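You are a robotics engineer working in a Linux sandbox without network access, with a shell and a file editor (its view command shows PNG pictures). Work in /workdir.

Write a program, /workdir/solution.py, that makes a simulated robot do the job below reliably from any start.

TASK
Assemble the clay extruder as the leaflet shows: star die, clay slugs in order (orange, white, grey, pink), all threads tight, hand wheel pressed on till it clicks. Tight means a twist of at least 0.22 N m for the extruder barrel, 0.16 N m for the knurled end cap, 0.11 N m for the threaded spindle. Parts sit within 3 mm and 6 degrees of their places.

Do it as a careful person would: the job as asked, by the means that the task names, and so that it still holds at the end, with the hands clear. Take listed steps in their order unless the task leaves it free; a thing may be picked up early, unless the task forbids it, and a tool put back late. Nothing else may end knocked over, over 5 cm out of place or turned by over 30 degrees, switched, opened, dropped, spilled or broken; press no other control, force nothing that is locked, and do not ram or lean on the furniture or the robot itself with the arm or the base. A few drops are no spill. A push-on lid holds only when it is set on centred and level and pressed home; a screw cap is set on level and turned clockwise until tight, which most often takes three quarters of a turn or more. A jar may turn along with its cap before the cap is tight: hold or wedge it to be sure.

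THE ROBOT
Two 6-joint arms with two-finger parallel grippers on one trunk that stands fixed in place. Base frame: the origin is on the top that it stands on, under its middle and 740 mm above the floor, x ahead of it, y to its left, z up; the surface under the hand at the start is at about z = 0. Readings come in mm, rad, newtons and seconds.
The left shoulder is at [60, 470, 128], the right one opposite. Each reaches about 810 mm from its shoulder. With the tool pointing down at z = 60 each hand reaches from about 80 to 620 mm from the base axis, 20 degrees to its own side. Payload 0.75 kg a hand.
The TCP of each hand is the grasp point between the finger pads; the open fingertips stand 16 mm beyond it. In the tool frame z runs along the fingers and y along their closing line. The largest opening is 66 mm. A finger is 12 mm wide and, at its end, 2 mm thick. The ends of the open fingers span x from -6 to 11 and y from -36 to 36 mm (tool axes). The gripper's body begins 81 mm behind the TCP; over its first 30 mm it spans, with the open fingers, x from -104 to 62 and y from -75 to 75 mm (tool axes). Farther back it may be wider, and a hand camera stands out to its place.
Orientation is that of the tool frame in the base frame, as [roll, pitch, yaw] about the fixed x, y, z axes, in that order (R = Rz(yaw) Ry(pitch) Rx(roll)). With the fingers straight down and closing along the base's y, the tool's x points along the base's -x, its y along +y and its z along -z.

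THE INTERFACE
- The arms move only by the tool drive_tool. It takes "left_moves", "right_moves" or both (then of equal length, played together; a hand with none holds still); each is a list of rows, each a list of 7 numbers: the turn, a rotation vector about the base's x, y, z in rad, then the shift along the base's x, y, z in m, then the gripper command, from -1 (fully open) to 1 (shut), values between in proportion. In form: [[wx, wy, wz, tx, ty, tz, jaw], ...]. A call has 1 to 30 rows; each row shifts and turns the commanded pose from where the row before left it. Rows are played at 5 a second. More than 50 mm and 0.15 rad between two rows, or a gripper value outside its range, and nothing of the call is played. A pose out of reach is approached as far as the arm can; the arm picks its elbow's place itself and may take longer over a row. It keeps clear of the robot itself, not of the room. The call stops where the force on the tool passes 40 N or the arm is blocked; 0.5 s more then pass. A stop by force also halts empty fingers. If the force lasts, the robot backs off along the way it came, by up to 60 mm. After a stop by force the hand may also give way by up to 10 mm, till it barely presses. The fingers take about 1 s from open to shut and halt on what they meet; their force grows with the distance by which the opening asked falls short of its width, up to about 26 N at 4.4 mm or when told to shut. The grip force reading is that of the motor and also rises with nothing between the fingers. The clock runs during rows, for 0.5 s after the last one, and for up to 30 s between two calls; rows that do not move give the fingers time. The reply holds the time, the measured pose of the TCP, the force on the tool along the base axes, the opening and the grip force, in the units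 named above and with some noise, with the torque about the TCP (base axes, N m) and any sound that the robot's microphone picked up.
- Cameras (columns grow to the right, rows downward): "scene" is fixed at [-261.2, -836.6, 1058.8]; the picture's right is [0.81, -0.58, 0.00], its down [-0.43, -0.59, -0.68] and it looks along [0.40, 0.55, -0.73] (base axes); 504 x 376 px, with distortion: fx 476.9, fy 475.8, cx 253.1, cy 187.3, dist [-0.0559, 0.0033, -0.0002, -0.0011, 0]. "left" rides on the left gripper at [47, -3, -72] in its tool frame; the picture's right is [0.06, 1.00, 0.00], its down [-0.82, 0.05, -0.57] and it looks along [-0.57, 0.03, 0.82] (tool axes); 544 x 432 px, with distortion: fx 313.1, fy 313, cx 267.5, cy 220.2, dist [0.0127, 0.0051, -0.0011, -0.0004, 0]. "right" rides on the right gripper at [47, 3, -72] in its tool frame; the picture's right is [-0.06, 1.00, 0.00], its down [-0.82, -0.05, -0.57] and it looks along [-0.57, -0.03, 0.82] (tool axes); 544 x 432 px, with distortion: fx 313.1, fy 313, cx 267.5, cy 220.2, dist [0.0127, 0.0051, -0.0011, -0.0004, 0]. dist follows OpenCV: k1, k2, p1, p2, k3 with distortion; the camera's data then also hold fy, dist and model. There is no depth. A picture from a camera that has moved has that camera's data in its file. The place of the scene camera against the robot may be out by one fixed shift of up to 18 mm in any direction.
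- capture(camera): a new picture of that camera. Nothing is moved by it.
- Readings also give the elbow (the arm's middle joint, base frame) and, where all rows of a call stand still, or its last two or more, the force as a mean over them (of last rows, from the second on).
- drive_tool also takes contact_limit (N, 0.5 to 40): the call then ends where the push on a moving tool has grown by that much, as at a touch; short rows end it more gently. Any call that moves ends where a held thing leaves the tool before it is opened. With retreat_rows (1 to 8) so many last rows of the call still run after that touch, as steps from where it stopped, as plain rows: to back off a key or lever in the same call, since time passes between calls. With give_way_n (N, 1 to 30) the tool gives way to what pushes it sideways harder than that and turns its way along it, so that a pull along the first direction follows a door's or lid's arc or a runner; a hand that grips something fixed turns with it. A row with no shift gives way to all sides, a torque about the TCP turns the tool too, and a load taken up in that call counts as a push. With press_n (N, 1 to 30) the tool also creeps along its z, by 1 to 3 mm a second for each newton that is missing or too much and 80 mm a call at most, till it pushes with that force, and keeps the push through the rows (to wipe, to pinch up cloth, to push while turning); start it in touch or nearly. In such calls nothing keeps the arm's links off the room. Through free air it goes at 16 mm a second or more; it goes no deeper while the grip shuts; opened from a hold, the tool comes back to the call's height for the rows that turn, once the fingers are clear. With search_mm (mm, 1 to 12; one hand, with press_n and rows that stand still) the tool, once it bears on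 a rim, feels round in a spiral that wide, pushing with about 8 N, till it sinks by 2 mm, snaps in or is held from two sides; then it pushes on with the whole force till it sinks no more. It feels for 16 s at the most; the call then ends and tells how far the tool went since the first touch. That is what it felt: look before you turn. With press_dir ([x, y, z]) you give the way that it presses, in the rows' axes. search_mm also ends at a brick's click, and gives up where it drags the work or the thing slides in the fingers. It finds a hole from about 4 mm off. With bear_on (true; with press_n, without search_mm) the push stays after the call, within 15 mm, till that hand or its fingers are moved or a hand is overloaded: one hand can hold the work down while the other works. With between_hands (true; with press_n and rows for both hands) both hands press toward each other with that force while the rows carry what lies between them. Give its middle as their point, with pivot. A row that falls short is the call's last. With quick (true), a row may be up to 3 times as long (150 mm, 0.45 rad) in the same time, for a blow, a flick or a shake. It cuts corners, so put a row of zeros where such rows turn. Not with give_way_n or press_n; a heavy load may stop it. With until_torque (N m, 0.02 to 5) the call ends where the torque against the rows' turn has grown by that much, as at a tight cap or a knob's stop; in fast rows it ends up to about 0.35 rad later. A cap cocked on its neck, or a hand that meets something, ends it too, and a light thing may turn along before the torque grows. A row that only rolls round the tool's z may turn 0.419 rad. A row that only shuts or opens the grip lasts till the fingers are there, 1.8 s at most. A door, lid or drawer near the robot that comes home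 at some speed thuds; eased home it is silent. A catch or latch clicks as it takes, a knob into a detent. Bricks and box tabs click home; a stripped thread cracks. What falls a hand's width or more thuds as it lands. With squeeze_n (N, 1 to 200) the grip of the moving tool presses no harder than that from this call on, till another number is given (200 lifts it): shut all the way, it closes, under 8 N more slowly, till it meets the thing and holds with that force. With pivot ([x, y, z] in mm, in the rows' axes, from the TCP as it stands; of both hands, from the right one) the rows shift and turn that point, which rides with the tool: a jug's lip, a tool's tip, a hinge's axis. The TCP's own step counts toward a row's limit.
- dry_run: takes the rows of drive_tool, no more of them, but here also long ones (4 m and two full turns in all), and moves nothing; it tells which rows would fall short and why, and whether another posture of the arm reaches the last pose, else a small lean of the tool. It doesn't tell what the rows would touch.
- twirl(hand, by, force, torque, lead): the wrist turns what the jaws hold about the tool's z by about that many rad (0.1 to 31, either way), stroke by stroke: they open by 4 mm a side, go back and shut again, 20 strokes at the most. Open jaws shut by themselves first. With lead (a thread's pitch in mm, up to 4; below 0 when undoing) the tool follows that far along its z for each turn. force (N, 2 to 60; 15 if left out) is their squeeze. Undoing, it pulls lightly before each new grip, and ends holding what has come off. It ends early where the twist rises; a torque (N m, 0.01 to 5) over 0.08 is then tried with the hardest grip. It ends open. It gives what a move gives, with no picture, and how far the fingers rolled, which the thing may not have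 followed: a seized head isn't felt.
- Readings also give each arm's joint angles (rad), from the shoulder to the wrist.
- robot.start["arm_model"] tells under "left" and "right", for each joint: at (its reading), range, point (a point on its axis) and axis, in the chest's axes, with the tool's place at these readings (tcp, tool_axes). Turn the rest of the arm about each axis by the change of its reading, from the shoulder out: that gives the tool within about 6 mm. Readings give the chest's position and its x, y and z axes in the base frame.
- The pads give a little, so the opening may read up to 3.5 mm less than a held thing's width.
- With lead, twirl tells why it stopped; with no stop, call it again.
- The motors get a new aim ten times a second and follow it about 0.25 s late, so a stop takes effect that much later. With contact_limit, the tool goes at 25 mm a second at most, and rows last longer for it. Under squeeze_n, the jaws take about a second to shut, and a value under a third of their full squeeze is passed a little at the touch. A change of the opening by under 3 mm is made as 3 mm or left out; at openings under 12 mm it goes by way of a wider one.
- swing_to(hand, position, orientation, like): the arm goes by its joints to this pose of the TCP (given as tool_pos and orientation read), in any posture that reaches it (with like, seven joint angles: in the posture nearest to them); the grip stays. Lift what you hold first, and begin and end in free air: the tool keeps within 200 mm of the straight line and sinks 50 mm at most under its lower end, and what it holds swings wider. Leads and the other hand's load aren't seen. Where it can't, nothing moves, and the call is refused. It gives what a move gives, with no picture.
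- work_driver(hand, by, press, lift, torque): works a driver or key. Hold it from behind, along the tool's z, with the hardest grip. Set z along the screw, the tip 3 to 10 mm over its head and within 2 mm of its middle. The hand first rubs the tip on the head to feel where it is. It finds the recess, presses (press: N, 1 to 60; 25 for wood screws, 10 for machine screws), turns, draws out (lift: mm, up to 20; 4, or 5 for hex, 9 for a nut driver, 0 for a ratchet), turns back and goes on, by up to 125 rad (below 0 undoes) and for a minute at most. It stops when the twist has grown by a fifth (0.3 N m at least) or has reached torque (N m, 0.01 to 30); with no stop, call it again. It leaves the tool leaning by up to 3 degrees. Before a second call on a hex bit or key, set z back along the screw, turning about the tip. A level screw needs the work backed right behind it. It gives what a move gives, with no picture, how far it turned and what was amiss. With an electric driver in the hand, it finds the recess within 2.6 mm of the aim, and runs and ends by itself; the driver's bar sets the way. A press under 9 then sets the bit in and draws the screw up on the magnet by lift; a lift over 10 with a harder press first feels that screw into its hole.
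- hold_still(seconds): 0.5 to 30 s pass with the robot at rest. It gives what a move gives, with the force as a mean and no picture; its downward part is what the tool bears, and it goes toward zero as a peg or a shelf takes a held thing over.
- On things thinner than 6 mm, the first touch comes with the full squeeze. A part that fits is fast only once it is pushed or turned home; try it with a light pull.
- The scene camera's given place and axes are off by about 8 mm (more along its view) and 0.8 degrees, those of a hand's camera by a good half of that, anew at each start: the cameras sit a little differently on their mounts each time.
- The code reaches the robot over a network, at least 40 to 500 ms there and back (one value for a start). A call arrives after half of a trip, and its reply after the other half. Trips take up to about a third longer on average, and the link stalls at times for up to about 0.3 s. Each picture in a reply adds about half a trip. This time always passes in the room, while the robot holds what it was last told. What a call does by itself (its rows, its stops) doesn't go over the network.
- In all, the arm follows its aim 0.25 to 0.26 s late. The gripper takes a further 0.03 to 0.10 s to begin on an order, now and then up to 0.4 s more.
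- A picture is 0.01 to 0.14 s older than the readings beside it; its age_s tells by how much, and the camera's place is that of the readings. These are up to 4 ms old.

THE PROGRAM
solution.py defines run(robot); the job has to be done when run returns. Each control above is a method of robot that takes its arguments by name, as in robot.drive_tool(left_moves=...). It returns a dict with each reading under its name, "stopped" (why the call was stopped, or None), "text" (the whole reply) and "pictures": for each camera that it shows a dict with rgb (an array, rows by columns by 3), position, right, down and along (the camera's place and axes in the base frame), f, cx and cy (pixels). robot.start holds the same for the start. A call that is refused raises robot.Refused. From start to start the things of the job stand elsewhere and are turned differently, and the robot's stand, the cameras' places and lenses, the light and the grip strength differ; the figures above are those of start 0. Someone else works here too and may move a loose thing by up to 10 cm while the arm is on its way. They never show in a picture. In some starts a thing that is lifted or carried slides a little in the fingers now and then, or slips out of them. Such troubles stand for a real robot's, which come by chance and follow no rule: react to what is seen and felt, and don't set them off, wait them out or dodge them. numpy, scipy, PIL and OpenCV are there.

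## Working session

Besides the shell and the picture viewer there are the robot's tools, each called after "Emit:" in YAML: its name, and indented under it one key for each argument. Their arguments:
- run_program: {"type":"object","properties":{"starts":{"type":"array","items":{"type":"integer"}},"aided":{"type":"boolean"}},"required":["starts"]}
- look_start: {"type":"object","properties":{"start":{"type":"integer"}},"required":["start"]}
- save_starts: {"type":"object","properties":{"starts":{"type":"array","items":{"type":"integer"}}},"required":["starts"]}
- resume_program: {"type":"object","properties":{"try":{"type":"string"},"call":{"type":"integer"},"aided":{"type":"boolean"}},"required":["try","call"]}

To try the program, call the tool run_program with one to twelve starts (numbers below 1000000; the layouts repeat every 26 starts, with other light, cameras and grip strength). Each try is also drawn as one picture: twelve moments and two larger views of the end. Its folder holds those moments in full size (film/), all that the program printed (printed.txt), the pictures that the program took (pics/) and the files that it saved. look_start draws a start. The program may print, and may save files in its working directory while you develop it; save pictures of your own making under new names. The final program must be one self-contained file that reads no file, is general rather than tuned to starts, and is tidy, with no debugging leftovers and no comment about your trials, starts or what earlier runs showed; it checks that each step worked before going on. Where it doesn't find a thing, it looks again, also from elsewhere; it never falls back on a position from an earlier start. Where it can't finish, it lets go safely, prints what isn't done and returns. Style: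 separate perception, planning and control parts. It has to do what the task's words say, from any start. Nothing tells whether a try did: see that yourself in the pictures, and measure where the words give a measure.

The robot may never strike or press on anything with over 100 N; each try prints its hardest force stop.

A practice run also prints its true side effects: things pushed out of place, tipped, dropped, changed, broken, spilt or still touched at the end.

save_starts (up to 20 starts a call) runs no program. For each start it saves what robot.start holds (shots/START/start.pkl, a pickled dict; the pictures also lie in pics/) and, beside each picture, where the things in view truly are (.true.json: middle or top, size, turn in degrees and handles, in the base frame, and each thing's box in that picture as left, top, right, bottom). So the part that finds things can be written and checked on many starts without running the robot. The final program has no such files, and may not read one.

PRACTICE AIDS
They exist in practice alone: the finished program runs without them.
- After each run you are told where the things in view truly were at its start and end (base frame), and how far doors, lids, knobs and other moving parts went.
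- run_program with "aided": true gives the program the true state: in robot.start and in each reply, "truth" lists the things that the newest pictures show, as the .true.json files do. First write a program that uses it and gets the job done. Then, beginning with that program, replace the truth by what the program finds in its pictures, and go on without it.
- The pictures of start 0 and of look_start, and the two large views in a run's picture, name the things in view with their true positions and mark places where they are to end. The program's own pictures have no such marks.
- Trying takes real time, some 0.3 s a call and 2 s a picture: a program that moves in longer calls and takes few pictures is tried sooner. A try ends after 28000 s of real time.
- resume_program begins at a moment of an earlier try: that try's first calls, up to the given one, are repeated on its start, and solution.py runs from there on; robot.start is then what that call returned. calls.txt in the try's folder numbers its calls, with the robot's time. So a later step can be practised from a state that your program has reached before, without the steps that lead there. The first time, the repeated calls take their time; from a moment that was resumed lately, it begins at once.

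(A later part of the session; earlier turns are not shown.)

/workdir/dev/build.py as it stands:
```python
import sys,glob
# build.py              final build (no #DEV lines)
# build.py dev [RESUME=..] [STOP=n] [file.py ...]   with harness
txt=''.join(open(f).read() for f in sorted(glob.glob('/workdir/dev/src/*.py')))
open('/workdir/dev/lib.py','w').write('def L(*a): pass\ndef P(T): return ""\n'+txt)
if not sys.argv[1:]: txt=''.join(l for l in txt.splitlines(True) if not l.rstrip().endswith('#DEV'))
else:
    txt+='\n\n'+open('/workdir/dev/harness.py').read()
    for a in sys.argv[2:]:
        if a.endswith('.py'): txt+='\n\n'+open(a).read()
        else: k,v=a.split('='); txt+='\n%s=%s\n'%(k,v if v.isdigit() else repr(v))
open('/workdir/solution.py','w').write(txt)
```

```bash
cd /workdir/dev; cat src/80_job.py src/90_assembly.py
```

```text
# ======================================================================================
# Control: finding, taking and setting down
# ======================================================================================

# Where each hand looks at the table from: azimuth, radius, height, turn and lean.
SURVEY = [(0, 300, 250, 30, -15), (20, 300, 250, -30, -15), (20, 360, 250, 60, -30), (40, 420, 250, 60, -15),
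          (40, 470, 250, 60, 0), (70, 300, 250, 30, -15), (70, 240, 250, 0, -15), (60, 360, 250, -60, -30)]


class Handling:
    """Both arms at work among the things on the table."""

    def __init__(self, robot):
        self.robot = robot  #DEV
        self.arms = {side: Arm(robot, side) for side in SIDES}
        self.fitter = self.arms["right"]
        self.scene = Scene()
        self.surveys = 0
        self.just_found = None  # a thing that was looked for from close by and not touched since

    @property
    def kins(self):
        return [arm.kin for arm in self.arms.values()]

    def arm_of(self, kin):
        return next(arm for arm in self.arms.values() if arm.kin is kin)

    @staticmethod
    def spheres(arm):
        hand = hand_spheres(max(arm.opening, (1 - arm.jaw) * FULL_OPENING / 2))
        return np.vstack([hand, load_spheres(arm.load, arm.held)]) if arm.load else hand

    def route(self, arm, T, rest):
        arm.follow(plan_route(self.scene, arm.kin, arm.joints, arm.posture(T), self.spheres(arm)), rest=rest)

    def park(self, arm):
        T = arm.kin.around_shoulder(-5 * DEG, 260, 270)
        if np.linalg.norm(arm.tool[:3, 3] - T[:3, 3]) > 40:
            self.route(arm, T, 0)

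    def travel(self, arm, T, rest=2):
        """Takes a hand through free air to a pose, with the other one out of the way."""
        for other in self.arms.values():
            if other is not arm:
                self.park(other)
        self.route(arm, T, rest)

    def views_from(self, arm, poses):
        arm.set_jaw(FULL_OPENING)
        views = []
        for T in poses:
            if arm.kin.reaches(T) and min(self.scene.room(arm.kin, arm.posture(T), self.spheres(arm))) > 15:
                self.travel(arm, T)
                views.append(arm.look())
        return views

    def survey(self):
        """Pictures of the whole table, from other places each time."""
        swing = (0, 10, -10)[self.surveys % 3]
        self.surveys += 1
        return [view for arm in self.arms.values() for view in self.views_from(arm, [
            arm.kin.around_shoulder((azimuth + swing) * DEG, radius, height, (turn - 2 * swing) * DEG, lean * DEG)
            for azimuth, radius, height, turn, lean in SURVEY])]

    def get_bearings(self):
        """Calibrates the arms and finds all the things."""
        scene = self.scene = Scene()
        for arm in self.arms.values():
            arm.kin.forget_calibration()
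        views = self.survey()
        keep_views(self, views, 'survey')  #DEV
        scene.poses["board"] = find_board(calibrate(views), views)
        leaflet = find_leaflet(views)
        if leaflet is not None:
            scene.poses["leaflet"] = leaflet
        self.look_for(scene.loose(), views)
        self.fitter = min(self.arms.values(), key=lambda arm: arm.kin.bearing(scene.middle("block"))[1])

    def look_for(self, names, views):
        """Finds things in some views; for those that are missing it looks over the table again."""
        scene = self.scene
        for last in (False, False, True):
            find_things(scene, views, names)
            report(self, names)  #DEV
            if len(views) > 5:
                scene.clutter = find_clutter(scene, views)
            names = [name for name in names if name not in scene.poses and name != "square die"]
            if not names:
                return
            if not last:
                views = self.survey()
                keep_views(self, views, 'again')  #DEV
        raise Trouble(f"the {' and the '.join(names)} cannot be seen")

    def look_near(self, name):
        """Looks for a thing about the place where it was last seen."""
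        point = self.scene.middle(name)
        arm = min(self.arms.values(), key=lambda a: a.kin.bearing(point)[1])
        views = self.views_from(arm, list(outlooks(self.scene, arm.kin, point)))
        keep_views(self, views, 'near')  #DEV
        self.look_for([name], views)
        self.just_found = name

    def close_look(self, arm, name, T):
        """A thing's pose as the hand sees it from just before it; None if it was elsewhere and had to be found anew."""
        view = arm.look()
        seen, quality = refine(self.scene, name, T, [view], 4)
        L('hover', name, arm.side, P(arm.tool), 'seen', P(seen), 'moved', (seen - T)[:3, 3], 'q %.2f' % quality, tr(self, name))  #DEV
        show(view, [(SHAPES[name], seen)], 'hover_' + name)  #DEV
        trusted, self.just_found = self.just_found == name, None
        if quality > 0.25:
            return seen
        if trusted:
            return T
        self.look_near(name)
        return None

    def pick(self, name, grasp):
        """Takes a part and lifts it clear; False if it does not lie as the grasp was planned."""
        arm, scene, part = self.arm_of(grasp.kin), self.scene, PARTS[name]
        arm.set_jaw(grasp.opening)
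        self.travel(arm, backed_off(grasp.tool, HOVER))
        planned = grasp.tool @ grasp.held
        T = self.close_look(arm, name, planned)
        if T is None:
            return False
        scene.poses[name] = T = pose(T[:3, 3], turn_onto(planned[:3, 2], T[:3, 2]) @ planned[:3, :3])
        tool = T @ inverse(grasp.held)
        if np.linalg.norm((tool - grasp.tool)[:3, 3]) > 7 or angle_between(tool[:3, 2], grasp.tool[:3, 2]) > 8 * DEG:
            return False
        arm.glide(backed_off(tool, 12))
        arm.settle(tool, within=1.0)
        held = inverse(arm.tool) @ T
        arm.grip(0, squeeze_n=part.squeeze)
        L('  gripped', arm.opening, arm.reply[arm.side + '_grasp_force'], 'held', P(held), tr(self, name))  #DEV
        if abs(arm.opening + 0.8 - part.width) > 3:
            if arm.opening < 5:
                scene.ruled_out.append((name, scene.middle(name)))
            raise Trouble(f"the fingers closed to {arm.opening:.0f} mm, which is not the width of the {name}")
        lift = 75 if stands_in_block(scene, name) else 45
        arm.load, arm.held = name, held
        del scene.poses[name]
        arm.glide(shifted(arm.tool, lift * UP), rest=1)
        view = self.check_hold(arm)
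        if name == "holder":
            arm.held = inverse(view.tool) @ turn_to_corners(view.tool @ arm.held, [view])
            L('  hex yaw %.1f' % (np.degrees(yaw_of(arm.carried)) % 60), tr(self, name))  #DEV
        return True

    @staticmethod
    def check_hold(arm):
        """Measures how the part sits in the fingers, and returns the view."""
        view = arm.look()
        arm.held, support = fit_held(arm.load, arm.held, view)
        L('  in hand', P(arm.held), arm.held[:3, 2], '%.2f' % support, 'opening', arm.opening, 'at', P(arm.carried), tr(arm, arm.load))  #DEV
        show(view, [(SHAPES[arm.load], view.tool @ arm.held)], 'held_' + arm.load)  #DEV
        return view

    def release(self, arm, back=35):
        name, arm.load = arm.load, None
        self.scene.poses[name] = arm.tool @ arm.held
        arm.grip(opening_for(name))
        if back:
            arm.glide(backed_off(arm.tool, back))

    def aim(self, arm, base, turns):
        """Looks at a base from beside it: the pose, in one of some turns, that stands the held part on it."""
        scene, name = self.scene, arm.load
        place = plan_release(scene, arm.kin, name, arm.held, [pose(scene.top(base), R) for R in turns], [base])
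        if place is None:
            raise Trouble(f"the hand cannot bring the {name} to the {base}")
        self.travel(arm, plan_side_look(scene, arm.kin, place @ inverse(arm.held), self.spheres(arm)))
        view = self.check_hold(arm)
        load = [(SHAPES[name], view.tool @ arm.held)]
        T, support = fit_mounted(scene, base, view, (3, 3, 1, 0, 0, 2 * (base not in PARTS)), load)
        L('  aim', base, P(T), 'moved', (T - scene.poses[base])[:3, 3], '%.2f' % support, tr(self, base))  #DEV
        show(view, load + [(SHAPES[base], T)], 'aim_' + name)  #DEV
        if support < 0.2:
            raise Trouble(f"the {base} is not where it was")
        scene.move(base, T)
        return pose(apply(T, height_of(base) * UP), place[:3, :3])

    def lower(self, arm, place, height):
        """Brings the held part to some height over a place, with a last look at its hold on the way."""
        arm.glide(shifted(place, 12 * UP) @ inverse(arm.held), rest=1)
        self.check_hold(arm)
        arm.settle(shifted(place, height * UP) @ inverse(arm.held), way=UP)
        L('  lowered', rd(arm))  #DEV

    def set_down(self, arm):
        """Puts the held part where the fitting arm can go on with it, standing if that can be done."""
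        scene, name = self.scene, arm.load
        for attitude in ("standing", "lying", "as held"):
            place = plan_place(scene, arm.kin, name, arm.held, self.fitter.kin, attitude)
            if place is not None:
                break
        else:
            raise Trouble(f"there is no free place to set the {name} down")
        L('set down', name, attitude, P(place), P(place @ inverse(arm.held)))  #DEV
        if name == "spindle" and attitude == "standing":
            self.lower(arm, self.aim(arm, "block", [place[:3, :3]]), 3)
            arm.press(3)
            L('  pressed', P(arm.carried), rd(arm))  #DEV
            if arm.carried[2, 3] > place[2, 3] + 8:
                raise Trouble("the spindle does not go into the block")
            place = pose([*scene.poses["block"][:2, 3], place[2, 3]], place[:3, :3])
        else:
            self.travel(arm, shifted(place, 30 * UP) @ inverse(arm.held))
            self.check_hold(arm)
            arm.glide(shifted(place, 10 * UP) @ inverse(arm.held))
            arm.settle(shifted(place, 0.7 * UP) @ inverse(arm.held), within=2.0, way=UP)
            place = shifted(place, (arm.carried - place)[:3, 3] * [1, 1, 0])
        self.release(arm)
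        scene.poses[name] = place

    def relay(self, name):
        """Moves a part to a better place."""
        grasp = plan_relay(self.scene, self.kins, self.fitter.kin, name)
        L('relay', name, 'tool', P(grasp.tool), 'held', P(grasp.held), grasp.opening)  #DEV
        if self.pick(name, grasp):
            self.set_down(self.arm_of(grasp.kin))

    def fetch(self, name):
        """Gets a part into the fitting hand, held squarely from above."""
        for _ in range(8):
            grasp = ready_grasp(self.scene, self.fitter.kin, name)
            if grasp is None:
                self.relay(name)
            elif self.pick(name, grasp):
                if held_squarely(name, self.fitter.held):
                    return
                self.set_down(self.fitter)
        raise Trouble(f"the {name} could not be taken squarely")

    def let_go(self):
        """Sets down what is held and takes the hands clear."""
        for arm in self.arms.values():
            if not arm.load:
                arm.grip(max(arm.opening + 16, 30) if arm.opening > 5 else 0)
            if min(self.scene.room(arm.kin, arm.joints, self.spheres(arm))) < 15:
                arm.glide(shifted(arm.tool, 55 * UP), rest=1)
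            if arm.load:
                self.check_hold(arm)
                self.set_down(arm)
            self.park(arm)


# ======================================================================================
# Control: the steps of the leaflet
# ======================================================================================

STROKE = 2.5  # the wrist rolls from minus this to this for each stroke on a thread
TRIES = 4


class Assembly(Handling):
    def place_stand(self):
        """Slides the stand to where the fitting arm gets upright over it, after clearing its way."""
        scene = self.scene
        for _ in range(16):
            start = scene.poses["stand"][:3, 3]
            if can_build(scene, self.fitter.kin, start):
                scene.reserved = np.array([[*start[:2], 95]])
                return
            goal, in_way = plan_slide(scene, self.fitter.kin)
            L('slide', start, goal, in_way)  #DEV
            scene.reserved = np.c_[np.linspace(start, goal, 8)[:, :2], np.full(8, 95)]
            if in_way:
                self.relay(in_way[0])
            else:
                self.push_stand(goal)
        raise Trouble("the stand could not be brought within reach")

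    def push_stand(self, goal):
        scene = self.scene
        kin, tool, way = plan_push(scene, self.kins, goal)
        arm = self.arm_of(kin)
        arm.set_jaw(0)
        self.travel(arm, shifted(tool, HOVER * UP))
        seen = self.close_look(arm, "stand", scene.poses["stand"])
        if seen is None:
            return
        tool = shifted(tool, (seen - scene.poses["stand"])[:3, 3])
        scene.move("stand", seen)
        arm.glide(shifted(tool, 22 * UP))
        arm.settle(shifted(tool, 12 * UP), within=2.0)
        arm.glide(tool)
        end, sent, start = shifted(tool, way + POCKET_PLAY * unit(way)), 0.0, arm.tool[:3, 3]
        for _ in range(int(np.linalg.norm(way) / 30) + 5):
            left = (end - arm.tool)[:3, 3] @ unit(way)
            if left < 4:
                break
            sent += min(left, 30)
            arm.glide(shifted(end, -max(0.0, left - 30) * unit(way)), pace=8.0)
            L('  push', left, rd(arm), np.degrees(arm.tool[:2, 2]))  #DEV
        gone = (arm.tool[:3, 3] - start) @ unit(way)
        arm.glide(shifted(pose(arm.tool[:3, 3], tool[:3, :3]), -(sent - gone) * unit(way)), pace=8.0)
        L('  eased', rd(arm), np.degrees(arm.tool[:2, 2]))  #DEV
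        scene.move("stand", shifted(seen, max(0.0, gone - POCKET_PLAY) * unit(way)))
        arm.glide(shifted(pose(arm.tool[:3, 3], tool[:3, :3]), 50 * UP))
        self.look_near("stand")
        self.just_found = None

    def offer(self, name, height):
        """Fetches a part and holds it at some height over the top of its base."""
        arm, base = self.fitter, PARTS[name].base
        self.fetch(name)
        spins = yaw_of(self.scene.poses["stand"]) + (30 + 60 * np.arange(6)) * DEG if name == "holder" else SPINS
        place = self.aim(arm, base, [rot_z(spin) for spin in spins])
        if not held_squarely(name, arm.held):
            raise Trouble(f"the {name} has slid in the fingers")
        self.lower(arm, place, height)

    def height_over_seat(self, name):
        return self.fitter.carried[2, 3] - self.scene.seat(name)[2, 3]

    def gauge(self, name):
        """Measures in a picture how far a part of the extruder stands above its seat."""
        scene, view = self.scene, self.fitter.look()
        T, support = fit_mounted(scene, name, view, (1.5, 1.5, 2.5, 0, 0, 0))
        L('  gauge', name, (T - scene.seat(name))[:3, 3], 'was %.1f' % scene.assembled[name], '%.2f' % support, tr(self, name))  #DEV
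        show(view, [(SHAPES[name], T)], 'gauge_' + name)  #DEV
        if support > 0.2:
            scene.mount(name, T[2, 3] - scene.seat(name)[2, 3])
        return scene.assembled[name]

    def seat_holder(self):
        """Lowers the holder's hexagon into the stand, turning it on the rim until it drops."""
        arm = self.fitter
        self.offer("holder", 2)
        arm.press(4)
        for _ in range(32):
            L('  holder', self.height_over_seat('holder'), rd(arm))  #DEV
            if self.height_over_seat("holder") < 13:
                break
            arm.turn(0.039, 0.02, rest=2, press_n=4)
        else:
            raise Trouble("the holder does not go into the stand")
        self.release(arm, 40)
        self.scene.mount("holder")
        arm.still(2)
        if self.gauge("holder") > 2.5:
            raise Trouble("the holder has stuck above its seat")
        self.scene.mount("holder")

    def drop_in(self, name):
        """Lets the die, a slug or the piston slide down into its tube."""
        arm, scene, part = self.fitter, self.scene, PARTS[name]
        self.offer(name, 2 - min(part.tips + (name == "star die") * 0.5, 4.5))
        self.release(arm, 25)
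        scene.mount(name)
        arm.glide(plan_peek(arm.kin, scene.top(part.base), yaw_of(arm.tool) + np.pi), rest=2)
        view = arm.look()
        L('  dropped', name, tr(self, name))  #DEV
        show(view, [(SHAPES[name], scene.poses[name])], 'peek_' + name)  #DEV

    def start_thread(self, name):
        """Sets a threaded part on the start of its thread."""
        arm, thread = self.fitter, THREADS[name]
        self.offer(name, 2)
        arm.press(4)
        L('  rests', self.height_over_seat(name), rd(arm))  #DEV
        if self.height_over_seat(name) > thread.travel + 2.2:
            raise Trouble(f"the {name} does not reach its thread")
        above = thread.travel
        if name == "spindle":  # it would tip before its thread has caught
            above -= (STROKE - arm.joints[5]) * thread.pitch / (2 * np.pi)
            arm.turn(STROKE - arm.joints[5], 0.14)
        self.release(arm, 0)
        self.scene.mount(name, above)

    def take_thread(self, name):
        """Winds the open hand back and closes it on the extruder's axis; tells how far the part has yet to go."""
        arm, scene = self.fitter, self.scene
        arm.grip(opening_for(name))
        arm.roll(-STROKE)
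        above = self.gauge(name)
        axes = turn_onto(arm.tool[:3, 2], -UP) @ arm.tool[:3, :3]
        arm.settle(pose(shifted(scene.poses[name], (FINGERTIP + PARTS[name].tips) * UP)[:3, 3], axes), within=0.8)
        arm.grip(0, squeeze_n=15)
        return above

    def tighten(self, name, friction):
        """Twists a seated part with the hardest grip; tells the twist that it took."""
        arm, twists = self.fitter, []
        arm.grip(0, squeeze_n=200)
        while len(twists) < 24 and sum(t > THREADS[name].tight + 0.1 for t in twists) < 2:
            arm.roll(arm.joints[5] + (0.006 if twists and twists[-1] > THREADS[name].tight else 0.016))
            twists.append(arm.twist - friction)
        L('  twists', np.array(twists), 'friction', friction, tr(self, name))  #DEV
        return sorted(twists)[-2]

    def screw_in(self, name):
        """Turns a threaded part down stroke by stroke until it is seated and tight."""
        arm, scene, thread = self.fitter, self.scene, THREADS[name]
        if name not in scene.assembled:
            self.start_thread(name)
        else:
            over = shifted(scene.poses[name], 45 * UP)
            arm.set_jaw(opening_for(name))
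            self.travel(arm, pose(over[:3, 3], rot_z(arm.kin.bearing(over[:3, 3])[0] + np.pi)) @ inverse(hold_from_above(name, 0)))
            arm.glide(shifted(arm.tool, -45 * UP))
        frictions, stiff = [], False
        for _ in range(12):
            above = self.take_thread(name)
            if stiff and above > 2.5:
                raise Trouble(f"the {name} jams {above:.0f} mm above its seat")
            if stiff and self.tighten(name, np.median(frictions or 0.07)) > 1.05 * thread.tight:
                break
            start = arm.joints[5]
            stiff = arm.roll(STROKE, 0.3, until_torque=0.09)
            L('  stroke', arm.joints[5] - start, stiff, rd(arm))  #DEV
            scene.mount(name, max(0.0, above - (arm.joints[5] - start) * thread.pitch / (2 * np.pi)))
            frictions += [] if stiff else [arm.twist]
        else:
            raise Trouble(f"the {name} does not get tight")
        scene.mount(name)
        arm.grip(opening_for(name))
        arm.glide(backed_off(arm.tool, 45))

    def press_level(self, force):
        """Presses straight down and takes out the lean that the load gives the hand."""
        arm = self.fitter
        level = pose(arm.tool[:3, 3], turn_onto(arm.tool[:3, 2], -UP) @ arm.tool[:3, :3])
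        arm.play(np.linspace(0, arm.posture(level) - arm.joints, 3)[1:], 5, press_n=force, press_dir=[0, 0, -1])
        L('  press', force, self.height_over_seat('wheel'), rd(arm), arm.reply.get('heard'))  #DEV

    def snap_on_wheel(self):
        arm = self.fitter
        self.offer("wheel", 2)
        arm.press(3)
        if self.height_over_seat("wheel") > 6:
            raise Trouble("the wheel does not go over the spindle's end")
        for force in range(9, 31, 3):
            self.press_level(force)
            clicked = any(word in str(arm.reply.get("heard")) for word in ("snap", "click"))
            if clicked:
                break
        for easing in (*range(force - 5, 2, -5), 1):
            self.press_level(easing)
        if not clicked:
            raise Trouble("the wheel did not click")
        self.release(arm, 45)
        self.scene.mount("wheel")
        arm.still(2)
        self.gauge("wheel")

    def steps(self):
        """What is to be done, in order: the words for it and the means."""
        yield "find the parts", self.get_bearings
        yield "bring the stand within reach", self.place_stand
        yield "seat the die holder", self.seat_holder
        for name in list(PARTS)[1:-1]:
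            if name in THREADS:
                yield f"screw the {name} tight", partial(self.screw_in, name)
            else:
                yield f"put the {name} in", partial(self.drop_in, name)
        yield "press the hand wheel on", self.snap_on_wheel

    def recover(self):
        """Frees the hands and looks where the loose things are now."""
        self.let_go()
        if "board" in self.scene.poses:
            views = self.survey()
            keep_views(self, views, 'recover')  #DEV
            self.look_for(self.scene.loose(), views)

    def attempt(self, words, step, failures):
        """Does a step, and tries it again after trouble; tells whether it was done."""
        for number in range(TRIES):
            try:
                if number:
                    self.recover()
                step()
                return True
            except failures as trouble:
                print(f"Trouble with '{words}': {trouble}")
                L('TROUBLE', words, trouble, traceback.format_exc() if not isinstance(trouble, Trouble) else '')  #DEV
        return False


def run(robot):
    robot = Spy(robot)  #DEV
    job, failures = Assembly(robot), (Trouble, robot.Refused)
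    job = dev_job(job)  #DEV
    steps = list(job.steps())
    steps = steps[job.done:]  #DEV
    while steps and job.attempt(*steps[0], failures):
        dev_done(job, steps[0][0])  #DEV
        del steps[0]
    try:
        job.let_go()
    except failures as trouble:
        print(f"The hands could not be taken clear: {trouble}")
    dev_end(job)  #DEV
    print("Not done: " + "; ".join(words for words, _ in steps) if steps else "The extruder is assembled.")
```

```bash
cd /workdir/dev; python3 build.py dev; python3 -c "import ast;ast.parse(open('/workdir/solution.py').read())"; df -h /workdir | tail -1; du -sh /workdir/runs
```

```text
/dev/vda        252G  2.5G   79G   3% /
955M	/workdir/runs
```

Emit:
run_program:
  starts: [0,9]
  aided: true

```text
start 0: the program ran to its end; ended at 1947 s after 1067 calls; force stops 0; side effects: none; picture: runs/036_start0/film.png
truly, at the start (base frame, mm): cast extruder stand middle [300.0, -148.0, 31.0], turned -98.0 degrees; six-sided die holder middle [240.0, 126.0, 27.0], turned -90.0 degrees; star die middle [141.0, 134.0, 9.0], turned 88.0 degrees; orange clay slug middle [144.0, -110.0, 13.0], turned -38.0 degrees; white clay slug middle [195.0, -402.0, 17.0], turned 18.0 degrees; grey clay slug middle [99.0, -22.0, 8.0], turned -73.0 degrees; pink clay slug middle [458.0, -50.0, 17.0], turned -152.0 degrees; extruder piston middle [281.0, -404.0, 18.0], turned 66.0 degrees; extruder barrel middle [342.0, 75.0, 26.0], turned 73.0 degrees; knurled end cap middle [436.0, -115.0, 21.0], turned -55.0 degrees; threaded spindle middle [397.0, -413.0, 20.0], turned -68.0 degrees; hand wheel middle [396.0, 279.0, 19.0], turned -14.0 degrees; extruder ware board middle [320.0, -35.0, 5.0], turned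 -90.0 degrees; spindle block middle [389.0, -305.0, 32.0], turned -90.0 degrees; clay extruder leaflet middle [594.0, -50.0, 133.0], turned -90.0 degrees; sealed red paint pot middle [616.0, -477.0, 31.0], turned -78.0 degrees
truly, at the end (base frame, mm): cast extruder stand middle [300.0, -148.0, 31.0], turned -98.0 degrees; six-sided die holder middle [301.0, -148.0, 55.0], turned -100.0 degrees; extruder barrel middle [301.0, -148.0, 110.0], turned -7.0 degrees; knurled end cap middle [301.0, -148.0, 159.0], turned -59.0 degrees; threaded spindle middle [301.0, -148.0, 200.0], turned -19.0 degrees; hand wheel middle [301.0, -148.0, 252.0], turned -75.0 degrees; spindle block middle [387.0, -307.0, 32.0], turned -90.0 degrees; square die middle [241.0, 290.0, 14.0], turned -90.0 degrees; sealed red paint pot middle [616.0, -477.0, 31.0], turned -78.0 degrees; terracotta pinch bowl middle [616.0, 453.0, 26.0], turned -90.0 degrees; sealed green paint pot middle [641.0, -397.0, 31.0], turned -78.0 degrees
Trouble with 'put the piston in': the piston has slid in the fingers
Trouble with 'screw the cap tight': the cap has slid in the fingers
The extruder is assembled.

start 9: the program ran to its end; ended at 1097 s after 565 calls; force stops 0; side effects: none; picture: runs/036_start9/film.png
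truly, at the start (base frame, mm): cast extruder stand middle [301.0, 0.0, 31.0], turned -90.0 degrees; six-sided die holder middle [241.0, 160.0, 27.0], turned -90.0 degrees; star die middle [191.0, 222.0, 14.0], turned 146.0 degrees; orange clay slug middle [118.0, -206.0, 8.0], turned -11.0 degrees; white clay slug middle [214.0, -141.0, 17.0], turned -158.0 degrees; grey clay slug middle [197.0, -365.0, 17.0], turned 50.0 degrees; pink clay slug middle [291.0, -160.0, 17.0], turned -90.0 degrees; extruder piston middle [297.0, -346.0, 18.0], turned -111.0 degrees; extruder barrel middle [429.0, -23.0, 26.0], turned -172.0 degrees; knurled end cap middle [424.0, -112.0, 21.0], turned 123.0 degrees; threaded spindle middle [362.0, -374.0, 20.0], turned -156.0 degrees; hand wheel middle [453.0, 295.0, 19.0], turned -167.0 degrees; extruder ware board middle [321.0, 0.0, 5.0], turned -90.0 degrees; spindle block middle [391.0, -270.0, 32.0], turned -90.0 degrees; clay extruder leaflet middle [598.0, 9.0, 133.0], turned -91.0 degrees; square die middle [241.0, 325.0, 14.0], turned -90.0 degrees
truly, at the end (base frame, mm): cast extruder stand middle [315.0, -121.0, 31.0], turned -85.0 degrees; six-sided die holder middle [314.0, -121.0, 55.0], turned -145.0 degrees; star die middle [314.0, -121.0, 59.0], turned 122.0 degrees; orange clay slug middle [118.0, -206.0, 8.0], turned -11.0 degrees; white clay slug middle [214.0, -141.0, 17.0], turned -158.0 degrees; grey clay slug middle [197.0, -365.0, 17.0], turned 50.0 degrees; pink clay slug middle [294.0, -277.0, 17.0], turned -92.0 degrees; extruder piston middle [297.0, -346.0, 18.0], turned -111.0 degrees; extruder barrel middle [190.0, -198.0, 57.0], turned -175.0 degrees; knurled end cap middle [424.0, -112.0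, 21.0], turned 123.0 degrees; threaded spindle middle [362.0, -374.0, 20.0], turned -160.0 degrees; hand wheel middle [453.0, 295.0, 19.0], turned -167.0 degrees; square die middle [241.0, 325.0, 14.0], turned -90.0 degrees; spindle block middle [391.0, -270.0, 32.0], turned -90.0 degrees; sealed red paint pot middle [615.0, -423.0, 31.0], turned -76.0 degrees; terracotta pinch bowl middle [616.0, 503.0, 26.0], turned -90.0 degrees
Trouble with 'put the star die in': stopped in row 6 (right hand): the held thing left the tool; the commanded pose is now the measured one
Trouble with 'put the star die in': the star die slipped out of the right hand
Trouble with 'screw the barrel tight': something holds the right hand 35 mm off its place
Trouble with 'screw the barrel tight': the fingers closed to 49 mm, which is not the width of the barrel
Trouble with 'screw the barrel tight': no hand can take the barrel where it lies
Trouble with 'screw the barrel tight': the fingers closed to 49 mm, which is not the width of the barrel
Not done: screw the barrel tight; put the orange slug in; put the white slug in; put the grey slug in; put the pink slug in; put the piston in; screw the cap tight; screw the spindle tight; press the hand wheel on
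```

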